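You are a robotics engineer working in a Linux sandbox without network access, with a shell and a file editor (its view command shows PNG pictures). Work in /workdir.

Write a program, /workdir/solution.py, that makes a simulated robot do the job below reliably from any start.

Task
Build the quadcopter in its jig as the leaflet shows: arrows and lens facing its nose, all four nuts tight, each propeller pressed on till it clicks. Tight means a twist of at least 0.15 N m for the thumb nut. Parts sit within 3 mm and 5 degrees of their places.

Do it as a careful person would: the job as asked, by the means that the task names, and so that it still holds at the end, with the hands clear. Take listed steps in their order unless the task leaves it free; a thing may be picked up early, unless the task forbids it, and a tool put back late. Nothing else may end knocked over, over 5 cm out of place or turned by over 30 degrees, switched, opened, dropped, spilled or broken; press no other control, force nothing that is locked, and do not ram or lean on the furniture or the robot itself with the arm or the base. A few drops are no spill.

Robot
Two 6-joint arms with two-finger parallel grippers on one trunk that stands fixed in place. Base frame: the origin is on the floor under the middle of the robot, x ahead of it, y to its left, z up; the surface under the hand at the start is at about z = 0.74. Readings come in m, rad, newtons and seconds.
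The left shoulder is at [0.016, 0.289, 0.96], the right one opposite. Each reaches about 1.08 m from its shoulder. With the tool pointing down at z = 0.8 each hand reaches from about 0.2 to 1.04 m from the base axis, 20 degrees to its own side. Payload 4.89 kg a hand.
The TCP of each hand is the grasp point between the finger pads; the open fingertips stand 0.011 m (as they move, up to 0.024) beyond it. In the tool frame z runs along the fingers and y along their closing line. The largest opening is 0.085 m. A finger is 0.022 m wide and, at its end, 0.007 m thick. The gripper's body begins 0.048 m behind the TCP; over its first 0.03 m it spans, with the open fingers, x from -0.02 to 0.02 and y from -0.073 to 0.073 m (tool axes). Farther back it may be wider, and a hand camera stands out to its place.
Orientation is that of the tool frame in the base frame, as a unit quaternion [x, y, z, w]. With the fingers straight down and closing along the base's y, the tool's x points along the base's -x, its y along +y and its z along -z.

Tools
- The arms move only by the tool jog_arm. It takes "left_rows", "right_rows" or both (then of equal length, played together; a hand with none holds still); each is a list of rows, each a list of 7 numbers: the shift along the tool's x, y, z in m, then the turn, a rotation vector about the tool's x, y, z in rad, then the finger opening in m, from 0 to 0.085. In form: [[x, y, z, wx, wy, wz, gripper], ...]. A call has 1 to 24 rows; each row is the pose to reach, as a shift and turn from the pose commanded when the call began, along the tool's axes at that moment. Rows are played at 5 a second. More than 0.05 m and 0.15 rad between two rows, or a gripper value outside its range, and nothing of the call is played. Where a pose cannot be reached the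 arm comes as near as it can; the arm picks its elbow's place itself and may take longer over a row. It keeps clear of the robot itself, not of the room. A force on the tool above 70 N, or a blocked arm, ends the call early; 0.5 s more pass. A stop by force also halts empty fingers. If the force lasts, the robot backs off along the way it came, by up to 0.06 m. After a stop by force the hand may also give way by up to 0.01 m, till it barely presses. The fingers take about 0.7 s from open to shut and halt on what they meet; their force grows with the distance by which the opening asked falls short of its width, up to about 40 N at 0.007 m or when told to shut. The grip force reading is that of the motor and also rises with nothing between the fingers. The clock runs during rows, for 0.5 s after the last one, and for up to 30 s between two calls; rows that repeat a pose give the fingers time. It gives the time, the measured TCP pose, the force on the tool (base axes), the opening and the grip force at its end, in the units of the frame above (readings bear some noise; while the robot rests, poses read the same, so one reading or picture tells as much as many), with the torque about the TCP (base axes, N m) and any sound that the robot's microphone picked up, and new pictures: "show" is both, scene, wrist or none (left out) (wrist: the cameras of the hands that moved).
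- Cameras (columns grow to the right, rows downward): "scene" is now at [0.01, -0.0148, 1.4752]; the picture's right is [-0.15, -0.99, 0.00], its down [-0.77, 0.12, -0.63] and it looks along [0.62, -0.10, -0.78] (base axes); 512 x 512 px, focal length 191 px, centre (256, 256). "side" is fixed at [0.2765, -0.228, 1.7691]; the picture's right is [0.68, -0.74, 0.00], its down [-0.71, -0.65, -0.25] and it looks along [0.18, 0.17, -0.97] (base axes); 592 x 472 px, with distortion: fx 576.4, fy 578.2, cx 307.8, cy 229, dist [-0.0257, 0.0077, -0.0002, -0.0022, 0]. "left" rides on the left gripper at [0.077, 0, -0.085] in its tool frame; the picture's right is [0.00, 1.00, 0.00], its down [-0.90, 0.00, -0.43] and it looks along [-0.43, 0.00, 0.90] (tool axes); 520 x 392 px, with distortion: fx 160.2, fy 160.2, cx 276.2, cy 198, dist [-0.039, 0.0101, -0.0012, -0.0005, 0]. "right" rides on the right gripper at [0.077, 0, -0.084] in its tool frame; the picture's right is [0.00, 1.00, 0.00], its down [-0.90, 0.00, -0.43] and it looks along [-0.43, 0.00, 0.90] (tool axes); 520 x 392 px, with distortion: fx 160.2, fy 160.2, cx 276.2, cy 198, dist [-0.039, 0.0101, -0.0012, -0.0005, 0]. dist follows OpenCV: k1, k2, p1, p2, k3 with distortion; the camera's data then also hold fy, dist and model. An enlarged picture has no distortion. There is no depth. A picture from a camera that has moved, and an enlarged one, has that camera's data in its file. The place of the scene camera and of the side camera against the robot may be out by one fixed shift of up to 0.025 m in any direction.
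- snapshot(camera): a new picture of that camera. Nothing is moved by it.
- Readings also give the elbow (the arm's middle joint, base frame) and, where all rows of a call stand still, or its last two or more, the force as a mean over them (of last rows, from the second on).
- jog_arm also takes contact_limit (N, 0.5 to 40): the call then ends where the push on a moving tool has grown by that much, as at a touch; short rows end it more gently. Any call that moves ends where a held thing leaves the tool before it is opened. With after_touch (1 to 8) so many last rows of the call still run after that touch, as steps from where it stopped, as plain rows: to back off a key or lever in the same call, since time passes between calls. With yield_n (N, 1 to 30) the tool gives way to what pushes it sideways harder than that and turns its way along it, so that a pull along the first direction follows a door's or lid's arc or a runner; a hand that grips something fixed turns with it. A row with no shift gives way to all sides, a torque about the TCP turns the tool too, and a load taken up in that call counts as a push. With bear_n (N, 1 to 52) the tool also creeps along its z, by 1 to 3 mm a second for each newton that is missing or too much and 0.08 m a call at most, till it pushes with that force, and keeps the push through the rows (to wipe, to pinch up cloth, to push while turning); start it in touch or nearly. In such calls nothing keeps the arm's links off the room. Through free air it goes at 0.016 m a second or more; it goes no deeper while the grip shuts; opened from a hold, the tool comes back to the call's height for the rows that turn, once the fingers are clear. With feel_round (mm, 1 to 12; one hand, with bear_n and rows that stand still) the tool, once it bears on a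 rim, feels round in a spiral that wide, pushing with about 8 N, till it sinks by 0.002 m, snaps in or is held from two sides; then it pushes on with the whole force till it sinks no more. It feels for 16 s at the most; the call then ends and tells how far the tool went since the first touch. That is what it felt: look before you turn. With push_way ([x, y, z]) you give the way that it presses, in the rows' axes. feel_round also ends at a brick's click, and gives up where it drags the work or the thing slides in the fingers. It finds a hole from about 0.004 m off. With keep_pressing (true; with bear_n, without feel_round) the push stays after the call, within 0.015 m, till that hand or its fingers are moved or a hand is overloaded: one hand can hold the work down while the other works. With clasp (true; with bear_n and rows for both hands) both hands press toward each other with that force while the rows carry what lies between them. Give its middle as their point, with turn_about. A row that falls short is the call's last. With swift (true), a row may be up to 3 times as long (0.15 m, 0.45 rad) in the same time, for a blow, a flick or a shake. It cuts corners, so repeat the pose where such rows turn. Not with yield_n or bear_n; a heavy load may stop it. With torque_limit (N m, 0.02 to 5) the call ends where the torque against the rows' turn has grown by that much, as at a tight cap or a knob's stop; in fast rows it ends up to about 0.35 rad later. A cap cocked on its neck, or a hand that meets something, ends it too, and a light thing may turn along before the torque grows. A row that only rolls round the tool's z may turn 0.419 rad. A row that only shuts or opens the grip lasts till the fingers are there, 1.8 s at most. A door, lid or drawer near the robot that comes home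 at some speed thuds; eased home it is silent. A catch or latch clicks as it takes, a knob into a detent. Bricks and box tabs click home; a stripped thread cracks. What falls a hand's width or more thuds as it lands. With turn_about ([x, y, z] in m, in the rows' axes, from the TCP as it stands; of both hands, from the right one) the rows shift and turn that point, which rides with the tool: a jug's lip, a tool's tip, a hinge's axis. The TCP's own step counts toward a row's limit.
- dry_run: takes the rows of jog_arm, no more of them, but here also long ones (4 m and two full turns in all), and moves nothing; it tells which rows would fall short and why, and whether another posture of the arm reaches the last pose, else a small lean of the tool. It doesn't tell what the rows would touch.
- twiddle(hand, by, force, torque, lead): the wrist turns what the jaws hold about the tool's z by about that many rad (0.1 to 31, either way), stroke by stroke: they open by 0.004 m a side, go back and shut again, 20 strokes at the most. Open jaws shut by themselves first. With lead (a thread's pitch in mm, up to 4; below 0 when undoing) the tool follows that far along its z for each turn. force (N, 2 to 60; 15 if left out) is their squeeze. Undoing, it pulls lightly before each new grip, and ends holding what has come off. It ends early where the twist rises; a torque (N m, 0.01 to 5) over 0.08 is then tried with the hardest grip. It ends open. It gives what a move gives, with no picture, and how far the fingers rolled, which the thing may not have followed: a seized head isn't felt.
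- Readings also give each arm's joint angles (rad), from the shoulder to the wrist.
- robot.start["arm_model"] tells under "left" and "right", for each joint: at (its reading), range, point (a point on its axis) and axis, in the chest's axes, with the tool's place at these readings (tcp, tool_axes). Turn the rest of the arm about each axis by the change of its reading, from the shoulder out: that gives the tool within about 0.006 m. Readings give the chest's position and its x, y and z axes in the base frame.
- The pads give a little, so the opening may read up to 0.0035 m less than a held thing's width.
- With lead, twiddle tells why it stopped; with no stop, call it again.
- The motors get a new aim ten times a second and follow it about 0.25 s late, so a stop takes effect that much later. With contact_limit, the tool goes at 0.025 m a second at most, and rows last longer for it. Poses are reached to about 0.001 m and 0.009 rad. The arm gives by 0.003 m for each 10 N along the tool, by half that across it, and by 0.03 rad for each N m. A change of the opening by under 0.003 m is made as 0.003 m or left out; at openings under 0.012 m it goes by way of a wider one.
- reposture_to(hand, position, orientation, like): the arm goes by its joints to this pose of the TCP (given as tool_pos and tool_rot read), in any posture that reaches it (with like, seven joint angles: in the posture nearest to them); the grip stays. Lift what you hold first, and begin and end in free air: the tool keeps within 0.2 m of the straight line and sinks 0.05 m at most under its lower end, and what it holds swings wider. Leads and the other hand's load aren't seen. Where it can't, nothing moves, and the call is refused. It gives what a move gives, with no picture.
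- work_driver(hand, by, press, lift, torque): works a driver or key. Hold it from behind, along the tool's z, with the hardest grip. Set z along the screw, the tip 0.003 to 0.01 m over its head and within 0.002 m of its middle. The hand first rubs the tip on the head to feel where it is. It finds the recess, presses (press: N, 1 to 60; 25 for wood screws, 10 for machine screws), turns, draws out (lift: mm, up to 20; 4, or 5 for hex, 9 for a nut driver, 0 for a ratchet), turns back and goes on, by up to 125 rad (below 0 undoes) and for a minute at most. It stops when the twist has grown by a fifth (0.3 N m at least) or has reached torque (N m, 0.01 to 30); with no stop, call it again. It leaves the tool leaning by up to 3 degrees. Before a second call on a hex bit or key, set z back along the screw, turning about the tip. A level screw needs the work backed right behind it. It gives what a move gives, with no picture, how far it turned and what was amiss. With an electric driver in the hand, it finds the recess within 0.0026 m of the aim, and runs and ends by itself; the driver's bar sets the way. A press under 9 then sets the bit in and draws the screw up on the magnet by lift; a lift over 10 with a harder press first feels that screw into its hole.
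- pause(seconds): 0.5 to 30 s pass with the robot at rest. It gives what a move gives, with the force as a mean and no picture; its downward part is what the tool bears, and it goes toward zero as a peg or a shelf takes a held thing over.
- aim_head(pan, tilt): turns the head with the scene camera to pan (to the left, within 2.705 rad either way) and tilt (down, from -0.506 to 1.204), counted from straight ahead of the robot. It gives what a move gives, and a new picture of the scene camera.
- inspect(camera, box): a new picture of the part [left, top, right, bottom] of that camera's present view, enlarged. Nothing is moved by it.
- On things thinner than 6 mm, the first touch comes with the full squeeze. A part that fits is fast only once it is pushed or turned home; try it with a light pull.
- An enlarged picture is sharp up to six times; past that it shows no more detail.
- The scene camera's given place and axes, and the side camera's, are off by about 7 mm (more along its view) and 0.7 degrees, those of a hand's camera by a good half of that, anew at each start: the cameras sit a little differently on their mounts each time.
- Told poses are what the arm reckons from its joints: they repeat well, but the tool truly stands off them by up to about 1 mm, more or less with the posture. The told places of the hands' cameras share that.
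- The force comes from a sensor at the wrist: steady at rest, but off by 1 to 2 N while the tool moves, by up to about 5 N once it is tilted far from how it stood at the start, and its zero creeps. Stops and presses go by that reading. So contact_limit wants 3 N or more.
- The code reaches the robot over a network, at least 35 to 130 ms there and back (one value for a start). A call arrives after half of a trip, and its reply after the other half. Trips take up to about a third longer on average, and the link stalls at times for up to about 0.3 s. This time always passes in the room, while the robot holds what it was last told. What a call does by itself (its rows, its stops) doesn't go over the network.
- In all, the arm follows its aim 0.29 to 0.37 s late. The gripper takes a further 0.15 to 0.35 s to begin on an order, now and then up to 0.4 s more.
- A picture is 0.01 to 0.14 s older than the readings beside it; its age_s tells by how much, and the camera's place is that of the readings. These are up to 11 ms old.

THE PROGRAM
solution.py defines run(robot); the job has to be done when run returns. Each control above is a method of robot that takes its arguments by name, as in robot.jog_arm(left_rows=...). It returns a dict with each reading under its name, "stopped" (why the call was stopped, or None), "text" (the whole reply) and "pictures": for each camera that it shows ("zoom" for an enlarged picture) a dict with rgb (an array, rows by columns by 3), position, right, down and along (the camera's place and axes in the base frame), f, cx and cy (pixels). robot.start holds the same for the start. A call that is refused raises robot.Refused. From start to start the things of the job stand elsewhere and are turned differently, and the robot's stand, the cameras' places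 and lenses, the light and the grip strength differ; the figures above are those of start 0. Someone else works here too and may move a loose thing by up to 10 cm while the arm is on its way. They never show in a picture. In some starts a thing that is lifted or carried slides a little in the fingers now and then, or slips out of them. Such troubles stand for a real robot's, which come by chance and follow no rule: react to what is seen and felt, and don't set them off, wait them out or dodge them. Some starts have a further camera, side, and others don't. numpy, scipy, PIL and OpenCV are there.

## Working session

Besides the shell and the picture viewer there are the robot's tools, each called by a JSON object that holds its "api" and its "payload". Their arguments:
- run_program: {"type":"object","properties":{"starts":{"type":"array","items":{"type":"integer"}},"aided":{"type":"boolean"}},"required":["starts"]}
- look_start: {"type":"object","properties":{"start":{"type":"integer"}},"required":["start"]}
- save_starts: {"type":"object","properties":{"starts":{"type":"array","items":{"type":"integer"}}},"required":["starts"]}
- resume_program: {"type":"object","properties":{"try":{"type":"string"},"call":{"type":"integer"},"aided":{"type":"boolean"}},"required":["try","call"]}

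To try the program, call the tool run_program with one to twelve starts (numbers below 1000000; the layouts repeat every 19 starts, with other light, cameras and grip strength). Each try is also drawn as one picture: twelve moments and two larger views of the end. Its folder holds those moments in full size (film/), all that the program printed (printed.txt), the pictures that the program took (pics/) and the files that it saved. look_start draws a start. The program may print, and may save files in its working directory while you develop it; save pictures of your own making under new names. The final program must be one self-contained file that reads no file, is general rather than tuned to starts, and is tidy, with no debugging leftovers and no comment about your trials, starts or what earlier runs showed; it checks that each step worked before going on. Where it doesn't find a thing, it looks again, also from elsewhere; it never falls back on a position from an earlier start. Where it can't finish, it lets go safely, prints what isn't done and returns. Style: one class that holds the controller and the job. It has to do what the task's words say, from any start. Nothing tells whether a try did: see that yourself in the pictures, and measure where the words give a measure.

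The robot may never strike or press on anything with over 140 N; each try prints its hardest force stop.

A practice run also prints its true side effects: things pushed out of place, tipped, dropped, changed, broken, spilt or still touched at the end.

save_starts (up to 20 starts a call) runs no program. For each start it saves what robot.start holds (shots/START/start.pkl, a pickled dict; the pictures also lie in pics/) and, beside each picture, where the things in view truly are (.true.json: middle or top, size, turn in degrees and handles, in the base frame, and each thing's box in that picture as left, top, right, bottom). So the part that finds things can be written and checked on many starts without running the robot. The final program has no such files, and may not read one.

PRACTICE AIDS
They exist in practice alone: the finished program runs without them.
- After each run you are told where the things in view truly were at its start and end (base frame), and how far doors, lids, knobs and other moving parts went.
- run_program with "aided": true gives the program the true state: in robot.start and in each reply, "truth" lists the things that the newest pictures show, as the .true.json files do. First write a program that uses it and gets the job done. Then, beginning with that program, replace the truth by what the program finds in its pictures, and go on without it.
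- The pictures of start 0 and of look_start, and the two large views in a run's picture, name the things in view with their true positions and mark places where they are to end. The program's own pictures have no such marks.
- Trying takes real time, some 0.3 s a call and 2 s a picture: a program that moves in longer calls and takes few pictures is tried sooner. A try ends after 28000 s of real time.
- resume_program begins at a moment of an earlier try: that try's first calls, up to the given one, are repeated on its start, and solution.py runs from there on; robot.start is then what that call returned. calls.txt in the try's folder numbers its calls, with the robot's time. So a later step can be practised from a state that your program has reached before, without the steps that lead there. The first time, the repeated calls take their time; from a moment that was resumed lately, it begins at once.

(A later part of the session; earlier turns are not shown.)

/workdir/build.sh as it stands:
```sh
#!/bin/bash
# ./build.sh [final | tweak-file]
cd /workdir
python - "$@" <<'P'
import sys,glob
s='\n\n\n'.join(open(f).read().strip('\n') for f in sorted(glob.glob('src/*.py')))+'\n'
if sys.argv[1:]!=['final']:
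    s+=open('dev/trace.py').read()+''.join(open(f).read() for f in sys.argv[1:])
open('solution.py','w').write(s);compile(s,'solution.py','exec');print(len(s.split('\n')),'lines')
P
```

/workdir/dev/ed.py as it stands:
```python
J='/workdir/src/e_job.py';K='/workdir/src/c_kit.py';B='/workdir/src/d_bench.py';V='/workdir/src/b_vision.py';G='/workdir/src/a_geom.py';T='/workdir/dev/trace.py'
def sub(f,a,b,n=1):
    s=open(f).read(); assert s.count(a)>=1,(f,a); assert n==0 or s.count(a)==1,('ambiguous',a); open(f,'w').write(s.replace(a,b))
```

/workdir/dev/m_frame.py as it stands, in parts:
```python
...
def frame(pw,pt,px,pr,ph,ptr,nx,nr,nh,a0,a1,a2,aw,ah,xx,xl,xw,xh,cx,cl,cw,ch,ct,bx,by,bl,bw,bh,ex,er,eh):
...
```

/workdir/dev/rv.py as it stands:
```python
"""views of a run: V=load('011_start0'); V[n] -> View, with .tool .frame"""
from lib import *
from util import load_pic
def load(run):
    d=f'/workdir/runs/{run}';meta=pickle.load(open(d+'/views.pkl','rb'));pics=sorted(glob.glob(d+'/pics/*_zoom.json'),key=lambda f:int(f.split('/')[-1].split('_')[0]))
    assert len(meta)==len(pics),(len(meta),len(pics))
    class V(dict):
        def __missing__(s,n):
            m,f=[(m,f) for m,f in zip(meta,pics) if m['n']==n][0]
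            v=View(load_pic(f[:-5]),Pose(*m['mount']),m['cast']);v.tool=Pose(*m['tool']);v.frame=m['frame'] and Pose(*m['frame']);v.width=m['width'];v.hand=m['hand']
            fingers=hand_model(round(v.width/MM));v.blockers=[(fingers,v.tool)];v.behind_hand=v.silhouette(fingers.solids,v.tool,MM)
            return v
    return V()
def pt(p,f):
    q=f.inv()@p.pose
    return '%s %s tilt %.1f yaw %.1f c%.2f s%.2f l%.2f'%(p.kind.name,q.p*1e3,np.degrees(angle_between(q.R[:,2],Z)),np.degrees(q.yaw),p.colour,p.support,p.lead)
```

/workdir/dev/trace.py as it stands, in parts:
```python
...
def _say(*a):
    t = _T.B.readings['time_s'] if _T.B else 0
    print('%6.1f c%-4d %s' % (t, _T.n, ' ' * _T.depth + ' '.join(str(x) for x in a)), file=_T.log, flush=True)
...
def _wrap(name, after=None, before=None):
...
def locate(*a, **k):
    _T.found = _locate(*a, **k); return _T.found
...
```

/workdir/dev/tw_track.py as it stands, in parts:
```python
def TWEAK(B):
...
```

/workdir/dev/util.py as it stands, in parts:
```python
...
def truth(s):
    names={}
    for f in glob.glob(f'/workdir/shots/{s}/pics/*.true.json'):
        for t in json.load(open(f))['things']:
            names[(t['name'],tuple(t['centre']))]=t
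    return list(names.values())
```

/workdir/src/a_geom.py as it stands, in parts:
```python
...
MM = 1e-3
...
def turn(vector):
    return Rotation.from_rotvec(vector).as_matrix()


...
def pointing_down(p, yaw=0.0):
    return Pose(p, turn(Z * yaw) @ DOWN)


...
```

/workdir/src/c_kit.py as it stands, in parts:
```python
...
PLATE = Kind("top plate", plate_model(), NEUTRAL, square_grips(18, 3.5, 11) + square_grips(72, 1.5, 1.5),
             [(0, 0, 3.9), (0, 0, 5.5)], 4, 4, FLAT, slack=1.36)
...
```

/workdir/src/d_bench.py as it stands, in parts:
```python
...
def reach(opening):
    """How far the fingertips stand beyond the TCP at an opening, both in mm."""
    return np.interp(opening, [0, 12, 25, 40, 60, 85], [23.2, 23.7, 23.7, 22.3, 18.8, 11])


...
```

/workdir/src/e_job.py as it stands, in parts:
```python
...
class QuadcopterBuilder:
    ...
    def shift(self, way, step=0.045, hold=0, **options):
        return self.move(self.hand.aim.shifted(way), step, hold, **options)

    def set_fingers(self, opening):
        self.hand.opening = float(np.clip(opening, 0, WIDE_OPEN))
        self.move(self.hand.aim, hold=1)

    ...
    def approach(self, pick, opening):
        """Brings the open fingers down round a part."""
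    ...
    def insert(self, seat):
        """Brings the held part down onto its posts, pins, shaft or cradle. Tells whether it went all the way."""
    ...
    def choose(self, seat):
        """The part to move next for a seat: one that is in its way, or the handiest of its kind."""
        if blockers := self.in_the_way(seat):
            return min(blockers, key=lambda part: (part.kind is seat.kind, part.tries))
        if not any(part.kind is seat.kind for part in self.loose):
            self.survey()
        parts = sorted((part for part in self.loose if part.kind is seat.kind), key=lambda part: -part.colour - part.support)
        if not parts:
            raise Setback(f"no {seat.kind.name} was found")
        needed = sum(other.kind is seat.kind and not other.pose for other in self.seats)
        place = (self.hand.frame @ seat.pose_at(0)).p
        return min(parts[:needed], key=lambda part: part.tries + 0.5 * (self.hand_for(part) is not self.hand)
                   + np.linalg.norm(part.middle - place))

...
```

```bash
cd /workdir && grep -B7 "slipped out" runs/014_start90/log.txt | grep -v "settle\|identify" | cut -c1-190 | grep "plan\|gripped\|#\|SETB\|reloc" | tail -18; echo; grep -B9 "slipped out" runs/014_start86/log.txt | cut -c1-190 | grep "plan\|gripped\|#\|SETB\|inhand\|lowered"
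```

```text
 701.5 c465    plan cost 31.9 MAT w25 open 34 tilt 5 head -0.78 tip [-3.1 -2.6 12.5] -> [40.0 139.2 -6.2] tilt 90.0 yaw 121.2 tilt 9 head 2.11
 713.2 c472    gripped d [-0.2 -0.4 -0. ] [-0.  -1.5  0.1] own c0.99 s0.71 F[-0.4  0.1 -0.7] w24.8 g27
 720.9 c474     # jog_arm {} heard: thud|stopped in row 24 (left hand): the held thing left the tool; the commanded pose is now the measured one tip z 88.5 F[ 0.8  1.  -0.9] w16.3 g0
 720.9 c474  !! SETBACK in play : the sleeve slipped out of the fingers
 960.2 c613    reloc 2 sleeve [91.3 160.4 -8.3] tilt 90.0 yaw -48.1 c0.95 s0.59 l1.67
 960.2 c614    plan cost 32.1 MAT w25 open 34 tilt 0 head -0.85 tip [-4.3 -1.2 12.5] -> [40.3 138.7 -6.2] tilt 90.0 yaw 123.7 tilt 14 head 2.15
 967.2 c616    reloc 3 sleeve [91.1 160.2 -7.8] tilt 89.9 yaw -47.9 c0.95 s0.54 l1.64
 967.2 c617    plan cost 31.9 MAT w25 open 34 tilt 5 head -0.84 tip [-2.7 -2.9 12.5] -> [40.3 138.7 -6.2] tilt 90.0 yaw 123.8 tilt 9 head 2.16
 977.9 c623    gripped d [-0.2 -0.1  0. ] [ 0.  -1.1  0.5] own c1.00 s0.79 F[ 0.1  1.1 -1.3] w24.8 g26
 985.4 c625     # jog_arm {} heard: thud|stopped in row 24 (left hand): the held thing left the tool; the commanded pose is now the measured one tip z 88.6 F[ 0.3  0.9 -0.6] w16.7 g0
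 985.4 c625  !! SETBACK in play : the sleeve slipped out of the fingers
1318.8 c821    reloc 2 sleeve [91.5 160.5 -7.7] tilt 89.9 yaw -47.8 c0.94 s0.56 l1.65
1318.8 c822    plan cost 31.9 MAT w25 open 34 tilt 5 head -0.84 tip [-2.7 -2.9 12.5] -> [40.3 138.7 -6.2] tilt 90.0 yaw 123.9 tilt 9 head 2.16
1325.8 c824    reloc 3 sleeve [91.2 160.4 -7.4] tilt 89.9 yaw -47.5 c0.95 s0.54 l1.64
1325.8 c825    plan cost 31.9 MAT w25 open 34 tilt 5 head -0.83 tip [-3.2 -2.4 12.5] -> [39.7 139.8 -6.2] tilt 90.0 yaw 118.1 tilt 9 head 2.06
1338.2 c831    gripped d [-0.5 -0.  -0. ] [-0.  -0.3  0.3] own c0.99 s0.69 F[ 0.6  1.3 -1.4] w24.8 g32
1342.7 c833     # jog_arm {} heard: thud|stopped in row 10 (left hand): the held thing left the tool; the commanded pose is now the measured one tip z 88.9 F[ 0.9  0.6 -1.7] w17.3 g0
1342.7 c833  !! SETBACK in play : the sleeve slipped out of the fingers

 194.2 c135    plan cost 3.3 fit w16 open 25 tilt 0 head -1.57 tip [48.  0. -5.] -> [27.0 27.0 0.0] tilt 0.0 yaw 45.0 tilt 0 head 0.79
 196.6 c138    plan cost 3.3 fit w16 open 25 tilt 0 head -1.57 tip [48.  0. -5.] -> [27.0 27.0 0.0] tilt 0.0 yaw 45.0 tilt 0 head 0.79
 207.1 c145    gripped d [0.2 0.3 0.1] [ 0.  -0.2  0.3] own c0.84 s0.51 F[0.2 0.6 0.8] w15.9 g20
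 209.0 c146     # jog_arm {'contact_limit': 15} stopped in row 5 (left hand): the held thing left the tool; the commanded pose is now the measured one tip z 14.9 F[ 0.2  0.6 -0.1] w8.9 g0
 209.0 c146  !! SETBACK in play : the motor arm slipped out of the fingers
```

```bash
cd /workdir/dev && cat > t_x.py <<'E'
from rv import *
np.set_printoptions(precision=1,suppress=True,linewidth=200)
import re
for run,n in (('014_start69',38),('014_start82',172),('014_start82',363),('014_start91',146),('014_start91',633),('014_start93',154),('014_start69',22),('014_start93',22),('014_start91',22)):
    v=load(run)[n];l=[x for x in open(f'/workdir/runs/{run}/log.txt') if re.search(r'c%d +identify'%n,x)][0]
    place=v.frame.p+np.array(re.search(r'\[(.*?)\]',l)[1].split(),float)*MM;g=v.frame.p[2]-.0135
    p=locate(PLATE,[v],place,g-.014,[g-.014,g+.0085]);print(run,n,pt(p,v.frame),p.likely)
E
python t_x.py
```

```text
014_start69 38 top plate [ 315.3 -213.4   17.4] tilt 147.3 yaw -166.5 c0.57 s0.46 l1.02 True
014_start82 172 top plate [-218.8  192.5    8.1] tilt 180.0 yaw -90.7 c0.43 s0.30 l0.89 False
014_start82 363 top plate [-234.3  142.5    7.4] tilt 180.0 yaw 66.0 c0.45 s0.21 l0.05 False
014_start91 146 top plate [-228.2  182.3  -14.8] tilt 180.0 yaw -90.9 c0.55 s0.30 l1.00 True
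014_start91 633 top plate [-269.1  148.2    9.5] tilt 180.0 yaw 12.7 c0.16 s0.16 l0.48 False
014_start93 154 top plate [-201.7  191.    26.7] tilt 141.6 yaw 24.6 c0.75 s0.37 l0.33 True
014_start69 22 top plate [ 108.6 -296.   -26.4] tilt 0.0 yaw -89.9 c0.66 s0.42 l0.22 True
014_start93 22 top plate [  94.2 -279.2   -3.6] tilt 0.1 yaw 0.0 c0.60 s0.65 l0.26 True
014_start91 22 top plate [  94.2 -279.3   -4. ] tilt 0.1 yaw -89.9 c0.66 s0.59 l0.28 True
```

```bash
cd /workdir && python - <<'E'
import sys;sys.path.insert(0,'dev')
from ed import *
sub(J,'''        parts = sorted((part for part in self.loose if part.kind is seat.kind), key=lambda part: -part.colour - part.support)
''','''        parts = sorted((part for part in self.loose if part.kind is seat.kind),
                       key=lambda part: -part.colour - part.support - 0.5 * (part.pose.R[2, 2] > 0.98))
''')
import json,glob
for s in range(19):
    for f in glob.glob(f'shots/{s}/pics/*.true.json'):
        t=json.load(open(f));t=t if isinstance(t,list) else t.get('things',t)
        x=[a for a in t if 'top' in str(a.get('name','')) and 'plate' in str(a.get('name',''))]
        if x: print(s,{k:v for k,v in x[0].items() if k in('name','middle','top')});break
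E
```

```text
0 {'name': 'top plate'}
1 {'name': 'top plate'}
2 {'name': 'top plate'}
3 {'name': 'top plate'}
4 {'name': 'top plate'}
5 {'name': 'top plate'}
6 {'name': 'top plate'}
7 {'name': 'top plate'}
8 {'name': 'top plate'}
9 {'name': 'top plate'}
10 {'name': 'top plate'}
11 {'name': 'top plate'}
12 {'name': 'top plate'}
13 {'name': 'top plate'}
14 {'name': 'top plate'}
15 {'name': 'top plate'}
16 {'name': 'top plate'}
17 {'name': 'top plate'}
18 {'name': 'top plate'}
```

```bash
cd /workdir && python - <<'E'
import json,glob
out={}
for s in range(19):
    for f in glob.glob(f'shots/{s}/pics/*.true.json'):
        t=json.load(open(f));t=t if isinstance(t,list) else t.get('things',t)
        x=[a for a in t if a.get('name')=='top plate']
        if x:
            if s==0: print(x[0])
            p=[v for k,v in x[0].items() if isinstance(v,list) and len(v)==3][0];out[s]=(round(p[0]-.095,3),round(p[1]+.28,3));break
print(out)
open('dev/tw_bump.py','w').write('''def TWEAK(B):
    L = %r
    rng = np.random.default_rng(int(abs(B.readings["right_tool_pos"][0]) * 1e4))
    def bump(s, r, seat, part):
        f = s.hand.frame; lay = min(L, key=lambda k: np.linalg.norm(f.p[:2] - L[k]))
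        if lay not in BUMP or seat.name not in ("rear left arm", "camera", "rear left sleeve", "top plate") or getattr(seat, "bumped", 0): return
        seat.bumped = 1; k = rng.integers(4); way = turn(Z * (k * np.pi / 2 + rng.uniform(-.3, .3))) @ X * rng.uniform(.003, .006)
        sx, sy = -np.sign(way[0] + 1e-9), -np.sign(way[1] + 1e-9)
        tool = pointing_down(f(np.array([-27 * sx, -27 * sy, 35.5 + reach(5)]) * MM), 0)
        s.approach(tool, 0.02); s.set_fingers(0); s.shift(Z * .0045, .002, hold=1); s.shift(way, .002, hold=1); s.shift(-Z * .002, .002, hold=1); s.set_fingers(.02); s.shift(Z * .04, .01)
        _say("  BUMP", way * 1e3)
    _wrap("fasten", bump)
BUMP = (0, 9, 13)
''' % out)
E
./build.sh dev/tw_bump.py; python -c "print([s%19 for s in (95,104,108,100,109,110,113,112,96,102,103,106)])"
```

```text
{'name': 'top plate', 'centre': [0.605, -0.4, 0.767], 'size': [0.072, 0.072, 0.011], 'yaw': -90.0, 'tilt': 0, 'foot_top_z': [0.762, 0.773], 'box': [476, 273, 531, 328]}
{0: (0.51, -0.12), 1: (0.46, -0.02), 2: (0.51, 0.03), 3: (0.51, -0.07), 4: (0.46, -0.12), 5: (0.46, -0.07), 6: (0.51, -0.02), 7: (0.46, 0.03), 8: (0.56, -0.02), 9: (0.51, -0.07), 10: (0.51, -0.07), 11: (0.51, 0.03), 12: (0.41, -0.12), 13: (0.51, -0.12), 14: (0.46, 0.03), 15: (0.51, 0.03), 16: (0.41, -0.02), 17: (0.46, 0.08), 18: (0.46, -0.02)}
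2162 lines
[0, 9, 13, 5, 14, 15, 18, 17, 1, 7, 8, 11]
```

```bash
cd /workdir && sed -i 's/^BUMP = .*/BUMP = (0, 3)/' dev/tw_bump.py && ./build.sh dev/tw_bump.py
```

```text
2162 lines
```

{"api": "run_program", "payload": {"starts": [95,104,108,100,109,110,113,112,96,102,103,106]}}

```text
start 95: the program ran to its end; ended at 1469 s after 959 calls; force stops 0; side effects: none; picture: runs/015_start95/film.png
truly, at the start (base frame, m): motor arm middle [0.402, 0.131, 0.778], turned -90.0 degrees; spacer sleeve middle [0.494, -0.04, 0.766], turned 149.0 degrees; motor arm middle [0.454, 0.131, 0.778], turned -90.0 degrees; spacer sleeve middle [0.694, 0.16, 0.752], turned -63.0 degrees; motor arm middle [0.506, 0.131, 0.778], turned -90.0 degrees; spacer sleeve middle [0.685, 0.001, 0.752], turned -56.0 degrees; motor arm middle [0.558, 0.131, 0.778], turned -90.0 degrees; spacer sleeve middle [0.683, 0.072, 0.752], turned 150.0 degrees; speed controller middle [0.407, -0.262, 0.761], turned -73.0 degrees; flight controller middle [0.634, -0.19, 0.762], turned 38.0 degrees; flight camera middle [0.688, -0.388, 0.753], turned 52.0 degrees; top plate middle [0.605, -0.4, 0.767], turned -90.0 degrees; thumb nut middle [0.336, -0.241, 0.747], turned -122.0 degrees; push-on propeller middle [0.392, -0.376, 0.77], turned -90.0 degrees; thumb nut middle [0.471, 0.039, 0.761], turned -77.0 degrees; push-on propeller middle [0.432, -0.376, 0.77], turned -90.0 degrees
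truly, at the end (base frame, m): motor arm middle [0.448, -0.05, 0.785], turned 136.0 degrees; spacer sleeve middle [0.494, -0.041, 0.766], turned 149.0 degrees; motor arm middle [0.448, -0.172, 0.784], turned -137.0 degrees; spacer sleeve middle [0.694, 0.16, 0.752], turned -63.0 degrees; motor arm middle [0.573, -0.174, 0.784], turned -43.0 degrees; spacer sleeve middle [0.685, 0.001, 0.752], turned -56.0 degrees; motor arm middle [0.575, -0.051, 0.786], turned 43.0 degrees; spacer sleeve middle [0.683, 0.072, 0.752], turned 150.0 degrees; speed controller middle [0.489, -0.238, 0.761], turned 180.0 degrees; flight controller middle [0.61, -0.283, 0.762], turned 23.0 degrees; flight camera middle [0.688, -0.388, 0.753], turned 52.0 degrees; top plate middle [0.605, -0.402, 0.767], turned -90.0 degrees; thumb nut middle [0.336, -0.241, 0.747], turned -122.0 degrees; push-on propeller middle [0.392, -0.376, 0.77], turned -90.0 degrees; thumb nut middle [0.471, 0.037, 0.761], turned -77.0 degrees; push-on propeller middle [0.432, -0.376, 0.77], turned -90.0 degrees
Setback: the speed controller does not go in
Setback: the fingers met something beside the part
Stopped: too many tries
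Not done: speed controller, flight controller, camera, front left sleeve, front right sleeve, rear right sleeve, rear left sleeve, top plate, front left nut, front right nut, rear right nut, rear left nut, front left propeller, front right propeller, rear right propeller, rear left propeller, squaring it up in the jig

start 104: the program ran to its end; ended at 2459 s after 1148 calls; force stops 0; side effects: none; picture: runs/015_start104/film.png
truly, at the start (base frame, m): motor arm middle [0.402, 0.181, 0.778], turned -90.0 degrees; spacer sleeve middle [0.427, 0.089, 0.766], turned 101.0 degrees; motor arm middle [0.454, 0.181, 0.778], turned -90.0 degrees; spacer sleeve middle [0.619, 0.082, 0.766], turned 108.0 degrees; motor arm middle [0.506, 0.181, 0.778], turned -90.0 degrees; spacer sleeve middle [0.631, 0.05, 0.766], turned 86.0 degrees; motor arm middle [0.558, 0.181, 0.778], turned -90.0 degrees; spacer sleeve middle [0.616, -0.188, 0.766], turned -94.0 degrees; speed controller middle [0.506, -0.164, 0.761], turned -140.0 degrees; flight controller middle [0.669, -0.22, 0.756], turned 5.0 degrees; flight camera middle [0.68, -0.141, 0.753], turned 20.0 degrees; top plate middle [0.605, -0.35, 0.767], turned -90.0 degrees; thumb nut middle [0.402, -0.206, 0.761], turned 177.0 degrees; push-on propeller middle [0.392, -0.326, 0.77], turned -90.0 degrees; thumb nut middle [0.337, 0.192, 0.747], turned 51.0 degrees; push-on propeller middle [0.432, -0.326, 0.77], turned -90.0 degrees
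truly, at the end (base frame, m): motor arm middle [0.45, -0.008, 0.784], turned 135.0 degrees; spacer sleeve middle [0.483, -0.097, 0.786], turned 143.0 degrees; motor arm middle [0.448, -0.131, 0.784], turned -135.0 degrees; spacer sleeve middle [0.484, -0.043, 0.786], turned 86.0 degrees; motor arm middle [0.572, -0.008, 0.784], turned 47.0 degrees; spacer sleeve middle [0.538, -0.044, 0.786], turned 70.0 degrees; motor arm middle [0.573, -0.132, 0.784], turned -44.0 degrees; spacer sleeve middle [0.537, -0.098, 0.786], turned -79.0 degrees; speed controller middle [0.511, -0.071, 0.774], turned -91.0 degrees; flight controller middle [0.51, -0.07, 0.784], turned -91.0 degrees; flight camera middle [0.571, -0.071, 0.78], turned -91.0 degrees; top plate middle [0.51, -0.071, 0.804], turned -91.0 degrees; thumb nut middle [0.537, -0.098, 0.808], turned 80.0 degrees; push-on propeller middle [0.419, 0.022, 0.802], turned -45.0 degrees; thumb nut middle [0.484, -0.043, 0.808], turned -4.0 degrees; push-on propeller middle [0.418, -0.161, 0.802], turned -136.0 degrees
Not done: squaring it up in the jig

start 108: the program ran to its end; ended at 1986 s after 937 calls; force stops 0; side effects: none; picture: runs/015_start108/film.png
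truly, at the start (base frame, m): motor arm middle [0.402, 0.131, 0.778], turned -90.0 degrees; spacer sleeve middle [0.537, 0.048, 0.766], turned 159.0 degrees; motor arm middle [0.454, 0.131, 0.778], turned -90.0 degrees; spacer sleeve middle [0.684, 0.182, 0.752], turned 28.0 degrees; motor arm middle [0.506, 0.131, 0.778], turned -90.0 degrees; spacer sleeve middle [0.68, -0.023, 0.752], turned 6.0 degrees; motor arm middle [0.558, 0.131, 0.778], turned -90.0 degrees; spacer sleeve middle [0.679, -0.09, 0.752], turned 135.0 degrees; speed controller middle [0.476, -0.223, 0.761], turned 59.0 degrees; flight controller middle [0.67, -0.165, 0.76], turned -133.0 degrees; flight camera middle [0.591, 0.019, 0.767], turned 12.0 degrees; top plate middle [0.605, -0.4, 0.767], turned -90.0 degrees; thumb nut middle [0.589, -0.248, 0.761], turned 156.0 degrees; push-on propeller middle [0.392, -0.376, 0.77], turned -90.0 degrees; thumb nut middle [0.342, -0.265, 0.747], turned 144.0 degrees; push-on propeller middle [0.432, -0.376, 0.77], turned -90.0 degrees
truly, at the end (base frame, m): motor arm middle [0.448, -0.058, 0.784], turned 135.0 degrees; spacer sleeve middle [0.538, -0.093, 0.786], turned 173.0 degrees; motor arm middle [0.571, -0.182, 0.784], turned -46.0 degrees; spacer sleeve middle [0.483, -0.092, 0.786], turned 17.0 degrees; motor arm middle [0.448, -0.181, 0.784], turned -135.0 degrees; spacer sleeve middle [0.483, -0.146, 0.786], turned 11.0 degrees; motor arm middle [0.572, -0.058, 0.784], turned 46.0 degrees; spacer sleeve middle [0.537, -0.147, 0.786], turned 90.0 degrees; speed controller middle [0.51, -0.12, 0.774], turned -91.0 degrees; flight controller middle [0.511, -0.12, 0.784], turned -90.0 degrees; flight camera middle [0.57, -0.12,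 0.78], turned -91.0 degrees; top plate middle [0.51, -0.12, 0.804], turned -91.0 degrees; thumb nut middle [0.537, -0.147, 0.808], turned 74.0 degrees; push-on propeller middle [0.418, -0.028, 0.802], turned -54.0 degrees; thumb nut middle [0.483, -0.092, 0.808], turned 105.0 degrees; push-on propeller middle [0.418, -0.211, 0.802], turned 44.0 degrees
Setback: the sleeve was not gripped squarely
The quadcopter is built.

start 100: the program ran to its end; ended at 1753 s after 791 calls; force stops 0; side effects: none; picture: runs/015_start100/film.png
truly, at the start (base frame, m): motor arm middle [0.352, 0.181, 0.778], turned -90.0 degrees; spacer sleeve middle [0.493, 0.006, 0.766], turned -135.0 degrees; motor arm middle [0.404, 0.181, 0.778], turned -90.0 degrees; spacer sleeve middle [0.594, -0.074, 0.766], turned 3.0 degrees; motor arm middle [0.456, 0.181, 0.778], turned -90.0 degrees; spacer sleeve middle [0.624, 0.239, 0.752], turned -112.0 degrees; motor arm middle [0.508, 0.181, 0.778], turned -90.0 degrees; spacer sleeve middle [0.608, 0.024, 0.766], turned -60.0 degrees; speed controller middle [0.507, -0.198, 0.761], turned 155.0 degrees; flight controller middle [0.661, -0.317, 0.748], turned -106.0 degrees; flight camera middle [0.596, -0.178, 0.767], turned -79.0 degrees; top plate middle [0.555, -0.35, 0.767], turned -90.0 degrees; thumb nut middle [0.397, 0.06, 0.761], turned 158.0 degrees; push-on propeller middle [0.342, -0.326, 0.77], turned -90.0 degrees; thumb nut middle [0.366, -0.098, 0.761], turned 100.0 degrees; push-on propeller middle [0.382, -0.326, 0.77], turned -90.0 degrees
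truly, at the end (base frame, m): motor arm middle [0.398, -0.008, 0.784], turned 136.0 degrees; spacer sleeve middle [0.488, -0.043, 0.786], turned -75.0 degrees; motor arm middle [0.398, -0.132, 0.784], turned -135.0 degrees; spacer sleeve middle [0.487, -0.097, 0.786], turned 65.0 degrees; motor arm middle [0.523, -0.132, 0.784], turned -44.0 degrees; spacer sleeve middle [0.434, -0.043, 0.786], turned -112.0 degrees; motor arm middle [0.522, -0.008, 0.784], turned 45.0 degrees; spacer sleeve middle [0.433, -0.097, 0.786], turned -61.0 degrees; speed controller middle [0.46, -0.07, 0.774], turned -91.0 degrees; flight controller middle [0.461, -0.07, 0.784], turned -91.0 degrees; flight camera middle [0.52, -0.07, 0.78], turned -91.0 degrees; top plate middle [0.461, -0.07, 0.804], turned -90.0 degrees; thumb nut middle [0.434, -0.043, 0.808], turned 76.0 degrees; push-on propeller middle [0.368, 0.021, 0.802], turned -45.0 degrees; thumb nut middle [0.487, -0.097, 0.808], turned 106.0 degrees; push-on propeller middle [0.368, -0.162, 0.802], turned -135.0 degrees
Setback: the camera has shifted in the fingers
Setback: the sleeve is no longer where it was
The quadcopter is built.

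start 109: the program ran to its end; ended at 1742 s after 748 calls; force stops 0; side effects: none; picture: runs/015_start109/film.png
truly, at the start (base frame, m): motor arm middle [0.352, 0.281, 0.778], turned -90.0 degrees; spacer sleeve middle [0.582, 0.362, 0.766], turned -153.0 degrees; motor arm middle [0.404, 0.281, 0.778], turned -90.0 degrees; spacer sleeve middle [0.541, 0.152, 0.766], turned 111.0 degrees; motor arm middle [0.456, 0.281, 0.778], turned -90.0 degrees; spacer sleeve middle [0.628, 0.337, 0.746], turned -88.0 degrees; motor arm middle [0.508, 0.281, 0.778], turned -90.0 degrees; spacer sleeve middle [0.604, 0.261, 0.766], turned 94.0 degrees; speed controller middle [0.433, 0.126, 0.761], turned -136.0 degrees; flight controller middle [0.639, -0.22, 0.752], turned 68.0 degrees; flight camera middle [0.585, -0.024, 0.767], turned -15.0 degrees; top plate middle [0.555, -0.25, 0.767], turned -90.0 degrees; thumb nut middle [0.279, -0.089, 0.747], turned -30.0 degrees; push-on propeller middle [0.342, -0.226, 0.77], turned -90.0 degrees; thumb nut middle [0.498, -0.137, 0.761], turned 129.0 degrees; push-on propeller middle [0.382, -0.226, 0.77], turned -90.0 degrees
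truly, at the end (base frame, m): motor arm middle [0.398, 0.093, 0.784], turned 135.0 degrees; spacer sleeve middle [0.433, 0.058, 0.786], turned 144.0 degrees; motor arm middle [0.398, -0.031, 0.784], turned -135.0 degrees; spacer sleeve middle [0.487, 0.058, 0.786], turned 155.0 degrees; motor arm middle [0.523, -0.032, 0.784], turned -44.0 degrees; spacer sleeve middle [0.434, 0.004, 0.786], turned -81.0 degrees; motor arm middle [0.522, 0.093, 0.784], turned 45.0 degrees; spacer sleeve middle [0.487, 0.003, 0.786], turned 95.0 degrees; speed controller middle [0.46, 0.03, 0.774], turned -90.0 degrees; flight controller middle [0.46, 0.03, 0.784], turned -90.0 degrees; flight camera middle [0.52, 0.03, 0.78], turned -90.0 degrees; top plate middle [0.461, 0.031, 0.804], turned -90.0 degrees; thumb nut middle [0.487, 0.003, 0.808], turned -53.0 degrees; push-on propeller middle [0.368, 0.123, 0.802], turned -44.0 degrees; thumb nut middle [0.487, 0.057, 0.808], turned 96.0 degrees; push-on propeller middle [0.368, -0.061, 0.802], turned -135.0 degrees
The quadcopter is built.

start 110: the program ran to its end; ended at 1748 s after 800 calls; force stops 0; side effects: none; picture: runs/015_start110/film.png
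truly, at the start (base frame, m): motor arm middle [0.402, 0.281, 0.778], turned -90.0 degrees; spacer sleeve middle [0.47, 0.199, 0.766], turned -141.0 degrees; motor arm middle [0.454, 0.281, 0.778], turned -90.0 degrees; spacer sleeve middle [0.68, 0.337, 0.746], turned 96.0 degrees; motor arm middle [0.506, 0.281, 0.778], turned -90.0 degrees; spacer sleeve middle [0.687, -0.042, 0.752], turned -70.0 degrees; motor arm middle [0.558, 0.281, 0.778], turned -90.0 degrees; spacer sleeve middle [0.664, 0.172, 0.766], turned 148.0 degrees; speed controller middle [0.578, -0.34, 0.755], turned 23.0 degrees; flight controller middle [0.663, -0.093, 0.757], turned -9.0 degrees; flight camera middle [0.614, -0.109, 0.767], turned -78.0 degrees; top plate middle [0.605, -0.25, 0.767], turned -90.0 degrees; thumb nut middle [0.335, 0.279, 0.747], turned 178.0 degrees; push-on propeller middle [0.392, -0.226, 0.77], turned -90.0 degrees; thumb nut middle [0.356, 0.21, 0.761], turned -177.0 degrees; push-on propeller middle [0.432, -0.226, 0.77], turned -90.0 degrees
truly, at the end (base frame, m): motor arm middle [0.449, 0.092, 0.784], turned 135.0 degrees; spacer sleeve middle [0.537, 0.003, 0.786], turned -139.0 degrees; motor arm middle [0.448, -0.032, 0.784], turned -134.0 degrees; spacer sleeve middle [0.483, 0.057, 0.786], turned 16.0 degrees; motor arm middle [0.571, -0.032, 0.784], turned -45.0 degrees; spacer sleeve middle [0.537, 0.057, 0.786], turned -56.0 degrees; motor arm middle [0.573, 0.091, 0.784], turned 45.0 degrees; spacer sleeve middle [0.482, 0.004, 0.786], turned 164.0 degrees; speed controller middle [0.51, 0.031, 0.774], turned -91.0 degrees; flight controller middle [0.51, 0.03, 0.784], turned -91.0 degrees; flight camera middle [0.57, 0.029, 0.78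], turned -91.0 degrees; top plate middle [0.51, 0.03, 0.804], turned -91.0 degrees; thumb nut middle [0.484, 0.058, 0.808], turned 137.0 degrees; push-on propeller middle [0.418, 0.122, 0.802], turned -46.0 degrees; thumb nut middle [0.483, 0.004, 0.808], turned 147.0 degrees; push-on propeller middle [0.419, -0.062, 0.802], turned -136.0 degrees
The quadcopter is built.

start 113: the program ran to its end; ended at 1844 s after 827 calls; force stops 0; side effects: none; picture: runs/015_start113/film.png
truly, at the start (base frame, m): motor arm middle [0.352, 0.231, 0.778], turned -90.0 degrees; spacer sleeve middle [0.557, 0.338, 0.752], turned -32.0 degrees; motor arm middle [0.404, 0.231, 0.778], turned -90.0 degrees; spacer sleeve middle [0.63, 0.092, 0.752], turned -130.0 degrees; motor arm middle [0.456, 0.231, 0.778], turned -90.0 degrees; spacer sleeve middle [0.575, 0.055, 0.766], turned 136.0 degrees; motor arm middle [0.508, 0.231, 0.778], turned -90.0 degrees; spacer sleeve middle [0.623, 0.054, 0.752], turned -16.0 degrees; speed controller middle [0.331, -0.033, 0.761], turned -29.0 degrees; flight controller middle [0.562, 0.111, 0.762], turned -74.0 degrees; flight camera middle [0.637, -0.027, 0.752], turned -135.0 degrees; top plate middle [0.555, -0.3, 0.767], turned -90.0 degrees; thumb nut middle [0.293, -0.289, 0.747], turned 121.0 degrees; push-on propeller middle [0.342, -0.276, 0.77], turned -90.0 degrees; thumb nut middle [0.386, -0.129, 0.761], turned -143.0 degrees; push-on propeller middle [0.382, -0.276, 0.77], turned -90.0 degrees
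truly, at the end (base frame, m): motor arm middle [0.398, 0.042, 0.784], turned 135.0 degrees; spacer sleeve middle [0.433, 0.008, 0.786], turned -50.0 degrees; motor arm middle [0.399, -0.081, 0.784], turned -134.0 degrees; spacer sleeve middle [0.434, -0.046, 0.786], turned -73.0 degrees; motor arm middle [0.522, -0.081, 0.784], turned -45.0 degrees; spacer sleeve middle [0.487, -0.046, 0.786], turned 150.0 degrees; motor arm middle [0.522, 0.043, 0.784], turned 45.0 degrees; spacer sleeve middle [0.488, 0.008, 0.786], turned -24.0 degrees; speed controller middle [0.46, -0.019, 0.774], turned -90.0 degrees; flight controller middle [0.46, -0.019, 0.784], turned -90.0 degrees; flight camera middle [0.521, -0.019, 0.78], turned -90.0 degrees; top plate middle [0.461, -0.019, 0.804], turned -90.0 degrees; thumb nut middle [0.434, 0.008, 0.808], turned 97.0 degrees; push-on propeller middle [0.368, 0.072, 0.802], turned -45.0 degrees; thumb nut middle [0.487, -0.046, 0.808], turned -177.0 degrees; push-on propeller middle [0.369, -0.112, 0.802], turned -135.0 degrees
The quadcopter is built.

start 112: the program ran to its end; ended at 1108 s after 703 calls; force stops 0; side effects: none; picture: runs/015_start112/film.png
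truly, at the start (base frame, m): motor arm middle [0.352, 0.331, 0.778], turned -90.0 degrees; spacer sleeve middle [0.609, 0.412, 0.766], turned -108.0 degrees; motor arm middle [0.404, 0.331, 0.778], turned -90.0 degrees; spacer sleeve middle [0.632, 0.142, 0.746], turned -89.0 degrees; motor arm middle [0.456, 0.331, 0.778], turned -90.0 degrees; spacer sleeve middle [0.597, 0.217, 0.766], turned -12.0 degrees; motor arm middle [0.508, 0.331, 0.778], turned -90.0 degrees; spacer sleeve middle [0.671, 0.324, 0.752], turned 13.0 degrees; speed controller middle [0.489, -0.046, 0.761], turned -153.0 degrees; flight controller middle [0.613, 0.074, 0.756], turned 87.0 degrees; flight camera middle [0.67, -0.048, 0.753], turned -56.0 degrees; top plate middle [0.555, -0.2, 0.767], turned -90.0 degrees; thumb nut middle [0.288, 0.17, 0.747], turned -118.0 degrees; push-on propeller middle [0.342, -0.176, 0.77], turned -90.0 degrees; thumb nut middle [0.294, -0.082, 0.747], turned -138.0 degrees; push-on propeller middle [0.382, -0.176, 0.77], turned -90.0 degrees
truly, at the end (base frame, m): motor arm middle [0.399, 0.142, 0.784], turned 134.0 degrees; spacer sleeve middle [0.609, 0.412, 0.766], turned -108.0 degrees; motor arm middle [0.398, 0.019, 0.784], turned -135.0 degrees; spacer sleeve middle [0.632, 0.142, 0.746], turned -89.0 degrees; motor arm middle [0.522, 0.141, 0.784], turned 44.0 degrees; spacer sleeve middle [0.597, 0.217, 0.766], turned -12.0 degrees; motor arm middle [0.522, 0.019, 0.784], turned -45.0 degrees; spacer sleeve middle [0.671, 0.324, 0.752], turned 13.0 degrees; speed controller middle [0.46, 0.08, 0.774], turned -90.0 degrees; flight controller middle [0.461, 0.08, 0.784], turned -90.0 degrees; flight camera middle [0.451, -0.031,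 0.766], turned 63.0 degrees; top plate middle [0.555, -0.2, 0.767], turned -90.0 degrees; thumb nut middle [0.288, 0.17, 0.747], turned -118.0 degrees; push-on propeller middle [0.342, -0.176, 0.77], turned -90.0 degrees; thumb nut middle [0.294, -0.082, 0.747], turned -138.0 degrees; push-on propeller middle [0.382, -0.176, 0.77], turned -90.0 degrees
Setback: the camera was not gripped squarely
Setback: the camera was not gripped squarely
Setback: the camera is no longer where it was
Setback: the camera was not gripped squarely
Setback: the camera was not gripped squarely
Setback: the camera was not gripped squarely
Setback: the camera was not gripped squarely
Setback: the camera was not gripped squarely
Setback: the camera is no longer where it was
Setback: the camera is no longer where it was
Setback: the camera is no longer where it was
Setback: the camera is no longer where it was
Setback: the camera is no longer where it was
Setback: the camera is no longer where it was
Setback: the camera is no longer where it was
Setback: the camera is no longer where it was
Setback: the camera is no longer where it was
Setback: the camera is no longer where it was
Setback: the camera is no longer where it was
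Stopped: the camera is no longer where it was
Not done: camera, front left sleeve, front right sleeve, rear right sleeve, rear left sleeve, top plate, front left nut, front right nut, rear right nut, rear left nut, front left propeller, front right propeller, rear right propeller, rear left propeller, squaring it up in the jig

start 96: the program ran to its end; ended at 2155 s after 1013 calls; force stops 0; side effects: none; picture: runs/015_start96/film.png
truly, at the start (base frame, m): motor arm middle [0.352, 0.231, 0.778], turned -90.0 degrees; spacer sleeve middle [0.292, 0.239, 0.752], turned 44.0 degrees; motor arm middle [0.404, 0.231, 0.778], turned -90.0 degrees; spacer sleeve middle [0.59, 0.144, 0.766], turned -21.0 degrees; motor arm middle [0.456, 0.231, 0.778], turned -90.0 degrees; spacer sleeve middle [0.553, -0.012, 0.766], turned -45.0 degrees; motor arm middle [0.508, 0.231, 0.778], turned -90.0 degrees; spacer sleeve middle [0.605, -0.141, 0.766], turned -69.0 degrees; speed controller middle [0.531, -0.396, 0.754], turned -138.0 degrees; flight controller middle [0.607, -0.074, 0.762], turned -77.0 degrees; flight camera middle [0.672, 0.056, 0.753], turned -58.0 degrees; top plate middle [0.555, -0.3, 0.767], turned -90.0 degrees; thumb nut middle [0.29, -0.279, 0.75], turned -89.0 degrees; push-on propeller middle [0.342, -0.276, 0.77], turned -90.0 degrees; thumb nut middle [0.379, 0.031, 0.761], turned 135.0 degrees; push-on propeller middle [0.382, -0.276, 0.77], turned -90.0 degrees
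truly, at the end (base frame, m): motor arm middle [0.398, 0.042, 0.784], turned 135.0 degrees; spacer sleeve middle [0.432, -0.047, 0.786], turned 57.0 degrees; motor arm middle [0.521, -0.082, 0.784], turned -46.0 degrees; spacer sleeve middle [0.487, -0.047, 0.786], turned -23.0 degrees; motor arm middle [0.398, -0.081, 0.784], turned -135.0 degrees; spacer sleeve middle [0.487, 0.007, 0.786], turned -7.0 degrees; motor arm middle [0.522, 0.042, 0.784], turned 45.0 degrees; spacer sleeve middle [0.433, 0.008, 0.786], turned -97.0 degrees; speed controller middle [0.46, -0.02, 0.774], turned -90.0 degrees; flight controller middle [0.459, -0.02, 0.784], turned -90.0 degrees; flight camera middle [0.52, -0.02, 0.78], turned -90.0 degrees; top plate middle [0.459, -0.02, 0.804], turned -91.0 degrees; thumb nut middle [0.486, -0.047, 0.808], turned -151.0 degrees; push-on propeller middle [0.368, 0.072, 0.802], turned -45.0 degrees; thumb nut middle [0.432, -0.046, 0.808], turned 149.0 degrees; push-on propeller middle [0.368, -0.112, 0.802], turned -136.0 degrees
Setback: the rear left propeller has shifted in the fingers
The quadcopter is built.

start 102: the program ran to its end; ended at 1783 s after 816 calls; force stops 0; side effects: none; picture: runs/015_start102/film.png
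truly, at the start (base frame, m): motor arm middle [0.352, 0.281, 0.778], turned -90.0 degrees; spacer sleeve middle [0.439, 0.361, 0.766], turned 6.0 degrees; motor arm middle [0.404, 0.281, 0.778], turned -90.0 degrees; spacer sleeve middle [0.605, 0.264, 0.766], turned 76.0 degrees; motor arm middle [0.456, 0.281, 0.778], turned -90.0 degrees; spacer sleeve middle [0.541, 0.144, 0.766], turned 149.0 degrees; motor arm middle [0.508, 0.281, 0.778], turned -90.0 degrees; spacer sleeve middle [0.602, 0.202, 0.766], turned -12.0 degrees; speed controller middle [0.403, -0.069, 0.761], turned 144.0 degrees; flight controller middle [0.644, -0.266, 0.748], turned -56.0 degrees; flight camera middle [0.64, -0.003, 0.752], turned -63.0 degrees; top plate middle [0.555, -0.25, 0.767], turned -90.0 degrees; thumb nut middle [0.381, 0.06, 0.761], turned 131.0 degrees; push-on propeller middle [0.342, -0.226, 0.77], turned -90.0 degrees; thumb nut middle [0.456, 0.196, 0.761], turned -74.0 degrees; push-on propeller middle [0.382, -0.226, 0.77], turned -90.0 degrees
truly, at the end (base frame, m): motor arm middle [0.399, 0.092, 0.784], turned 135.0 degrees; spacer sleeve middle [0.434, 0.058, 0.786], turned -9.0 degrees; motor arm middle [0.399, -0.032, 0.784], turned -135.0 degrees; spacer sleeve middle [0.434, 0.003, 0.786], turned 52.0 degrees; motor arm middle [0.522, -0.031, 0.784], turned -45.0 degrees; spacer sleeve middle [0.487, 0.057, 0.786], turned 172.0 degrees; motor arm middle [0.522, 0.092, 0.784], turned 45.0 degrees; spacer sleeve middle [0.487, 0.003, 0.786], turned -13.0 degrees; speed controller middle [0.46, 0.03, 0.774], turned -90.0 degrees; flight controller middle [0.461, 0.03, 0.784], turned -90.0 degrees; flight camera middle [0.521, 0.03, 0.78],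 turned -90.0 degrees; top plate middle [0.461, 0.03, 0.804], turned -90.0 degrees; thumb nut middle [0.487, 0.003, 0.808], turned 64.0 degrees; push-on propeller middle [0.369, 0.122, 0.802], turned -45.0 degrees; thumb nut middle [0.434, 0.058, 0.808], turned -110.0 degrees; push-on propeller middle [0.369, -0.062, 0.802], turned -135.0 degrees
Setback: the sleeve was not gripped squarely
The quadcopter is built.

start 103: the program ran to its end; ended at 1939 s after 883 calls; force stops 0; side effects: none; picture: runs/015_start103/film.png
truly, at the start (base frame, m): motor arm middle [0.452, 0.231, 0.778], turned -90.0 degrees; spacer sleeve middle [0.731, 0.325, 0.752], turned 13.0 degrees; motor arm middle [0.504, 0.231, 0.778], turned -90.0 degrees; spacer sleeve middle [0.722, -0.088, 0.752], turned 41.0 degrees; motor arm middle [0.556, 0.231, 0.778], turned -90.0 degrees; spacer sleeve middle [0.645, -0.095, 0.766], turned 134.0 degrees; motor arm middle [0.608, 0.231, 0.778], turned -90.0 degrees; spacer sleeve middle [0.742, 0.239, 0.752], turned -67.0 degrees; speed controller middle [0.545, -0.119, 0.761], turned 125.0 degrees; flight controller middle [0.756, -0.294, 0.748], turned -41.0 degrees; flight camera middle [0.673, 0.116, 0.767], turned 111.0 degrees; top plate middle [0.655, -0.3, 0.767], turned -90.0 degrees; thumb nut middle [0.621, 0.057, 0.761], turned -174.0 degrees; push-on propeller middle [0.442, -0.276, 0.77], turned -90.0 degrees; thumb nut middle [0.368, 0.106, 0.747], turned -7.0 degrees; push-on propeller middle [0.482, -0.276, 0.77], turned -90.0 degrees
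truly, at the end (base frame, m): motor arm middle [0.498, -0.082, 0.784], turned -135.0 degrees; spacer sleeve middle [0.587, -0.048, 0.786], turned -20.0 degrees; motor arm middle [0.623, 0.041, 0.784], turned 44.0 degrees; spacer sleeve middle [0.533, 0.007, 0.786], turned 10.0 degrees; motor arm middle [0.622, -0.082, 0.784], turned -44.0 degrees; spacer sleeve middle [0.532, -0.046, 0.786], turned -171.0 degrees; motor arm middle [0.499, 0.042, 0.784], turned 135.0 degrees; spacer sleeve middle [0.588, 0.007, 0.786], turned -68.0 degrees; speed controller middle [0.56, -0.02, 0.774], turned -91.0 degrees; flight controller middle [0.56, -0.02, 0.784], turned -91.0 degrees; flight camera middle [0.62, -0.021, 0.78], turned -91.0 degrees; top plate middle [0.56, -0.02, 0.804], turned -91.0 degrees; thumb nut middle [0.587, 0.006, 0.808], turned 126.0 degrees; push-on propeller middle [0.469, 0.072, 0.802], turned -44.0 degrees; thumb nut middle [0.533, 0.007, 0.808], turned 47.0 degrees; push-on propeller middle [0.467, -0.111, 0.802], turned -135.0 degrees
The quadcopter is built.

start 106: the program ran to its end; ended at 2445 s after 1179 calls; force stops 0; side effects: none; picture: runs/015_start106/film.png
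truly, at the start (base frame, m): motor arm middle [0.402, 0.281, 0.778], turned -90.0 degrees; spacer sleeve middle [0.357, 0.24, 0.766], turned 64.0 degrees; motor arm middle [0.454, 0.281, 0.778], turned -90.0 degrees; spacer sleeve middle [0.644, 0.148, 0.766], turned -144.0 degrees; motor arm middle [0.506, 0.281, 0.778], turned -90.0 degrees; spacer sleeve middle [0.641, 0.328, 0.766], turned -16.0 degrees; motor arm middle [0.558, 0.281, 0.778], turned -90.0 degrees; spacer sleeve middle [0.682, 0.072, 0.752], turned -97.0 degrees; speed controller middle [0.459, 0.152, 0.761], turned -165.0 degrees; flight controller middle [0.653, -0.115, 0.762], turned 116.0 degrees; flight camera middle [0.702, -0.034, 0.752], turned -86.0 degrees; top plate middle [0.605, -0.25, 0.767], turned -90.0 degrees; thumb nut middle [0.54, -0.117, 0.761], turned 4.0 degrees; push-on propeller middle [0.392, -0.226, 0.77], turned -90.0 degrees; thumb nut middle [0.333, -0.198, 0.747], turned -94.0 degrees; push-on propeller middle [0.432, -0.226, 0.77], turned -90.0 degrees
truly, at the end (base frame, m): motor arm middle [0.449, 0.092, 0.784], turned 135.0 degrees; spacer sleeve middle [0.484, 0.058, 0.786], turned 35.0 degrees; motor arm middle [0.448, -0.031, 0.784], turned -135.0 degrees; spacer sleeve middle [0.538, 0.057, 0.786], turned -143.0 degrees; motor arm middle [0.572, 0.092, 0.784], turned 46.0 degrees; spacer sleeve middle [0.483, 0.004, 0.786], turned -17.0 degrees; motor arm middle [0.572, -0.032, 0.784], turned -46.0 degrees; spacer sleeve middle [0.538, 0.003, 0.786], turned -111.0 degrees; speed controller middle [0.511, 0.03, 0.774], turned -91.0 degrees; flight controller middle [0.511, 0.03, 0.784], turned -91.0 degrees; flight camera middle [0.571, 0.029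, 0.78], turned -91.0 degrees; top plate middle [0.511, 0.03, 0.804], turned -90.0 degrees; thumb nut middle [0.538, 0.057, 0.808], turned -29.0 degrees; push-on propeller middle [0.419, 0.122, 0.802], turned -44.0 degrees; thumb nut middle [0.483, 0.003, 0.808], turned -133.0 degrees; push-on propeller middle [0.418, -0.061, 0.802], turned -136.0 degrees
Setback: the front left arm does not go in
Setback: the sleeve was not gripped squarely
Setback: the thumb nut was not gripped squarely
Setback: the thumb nut was not gripped squarely
The quadcopter is built.
```

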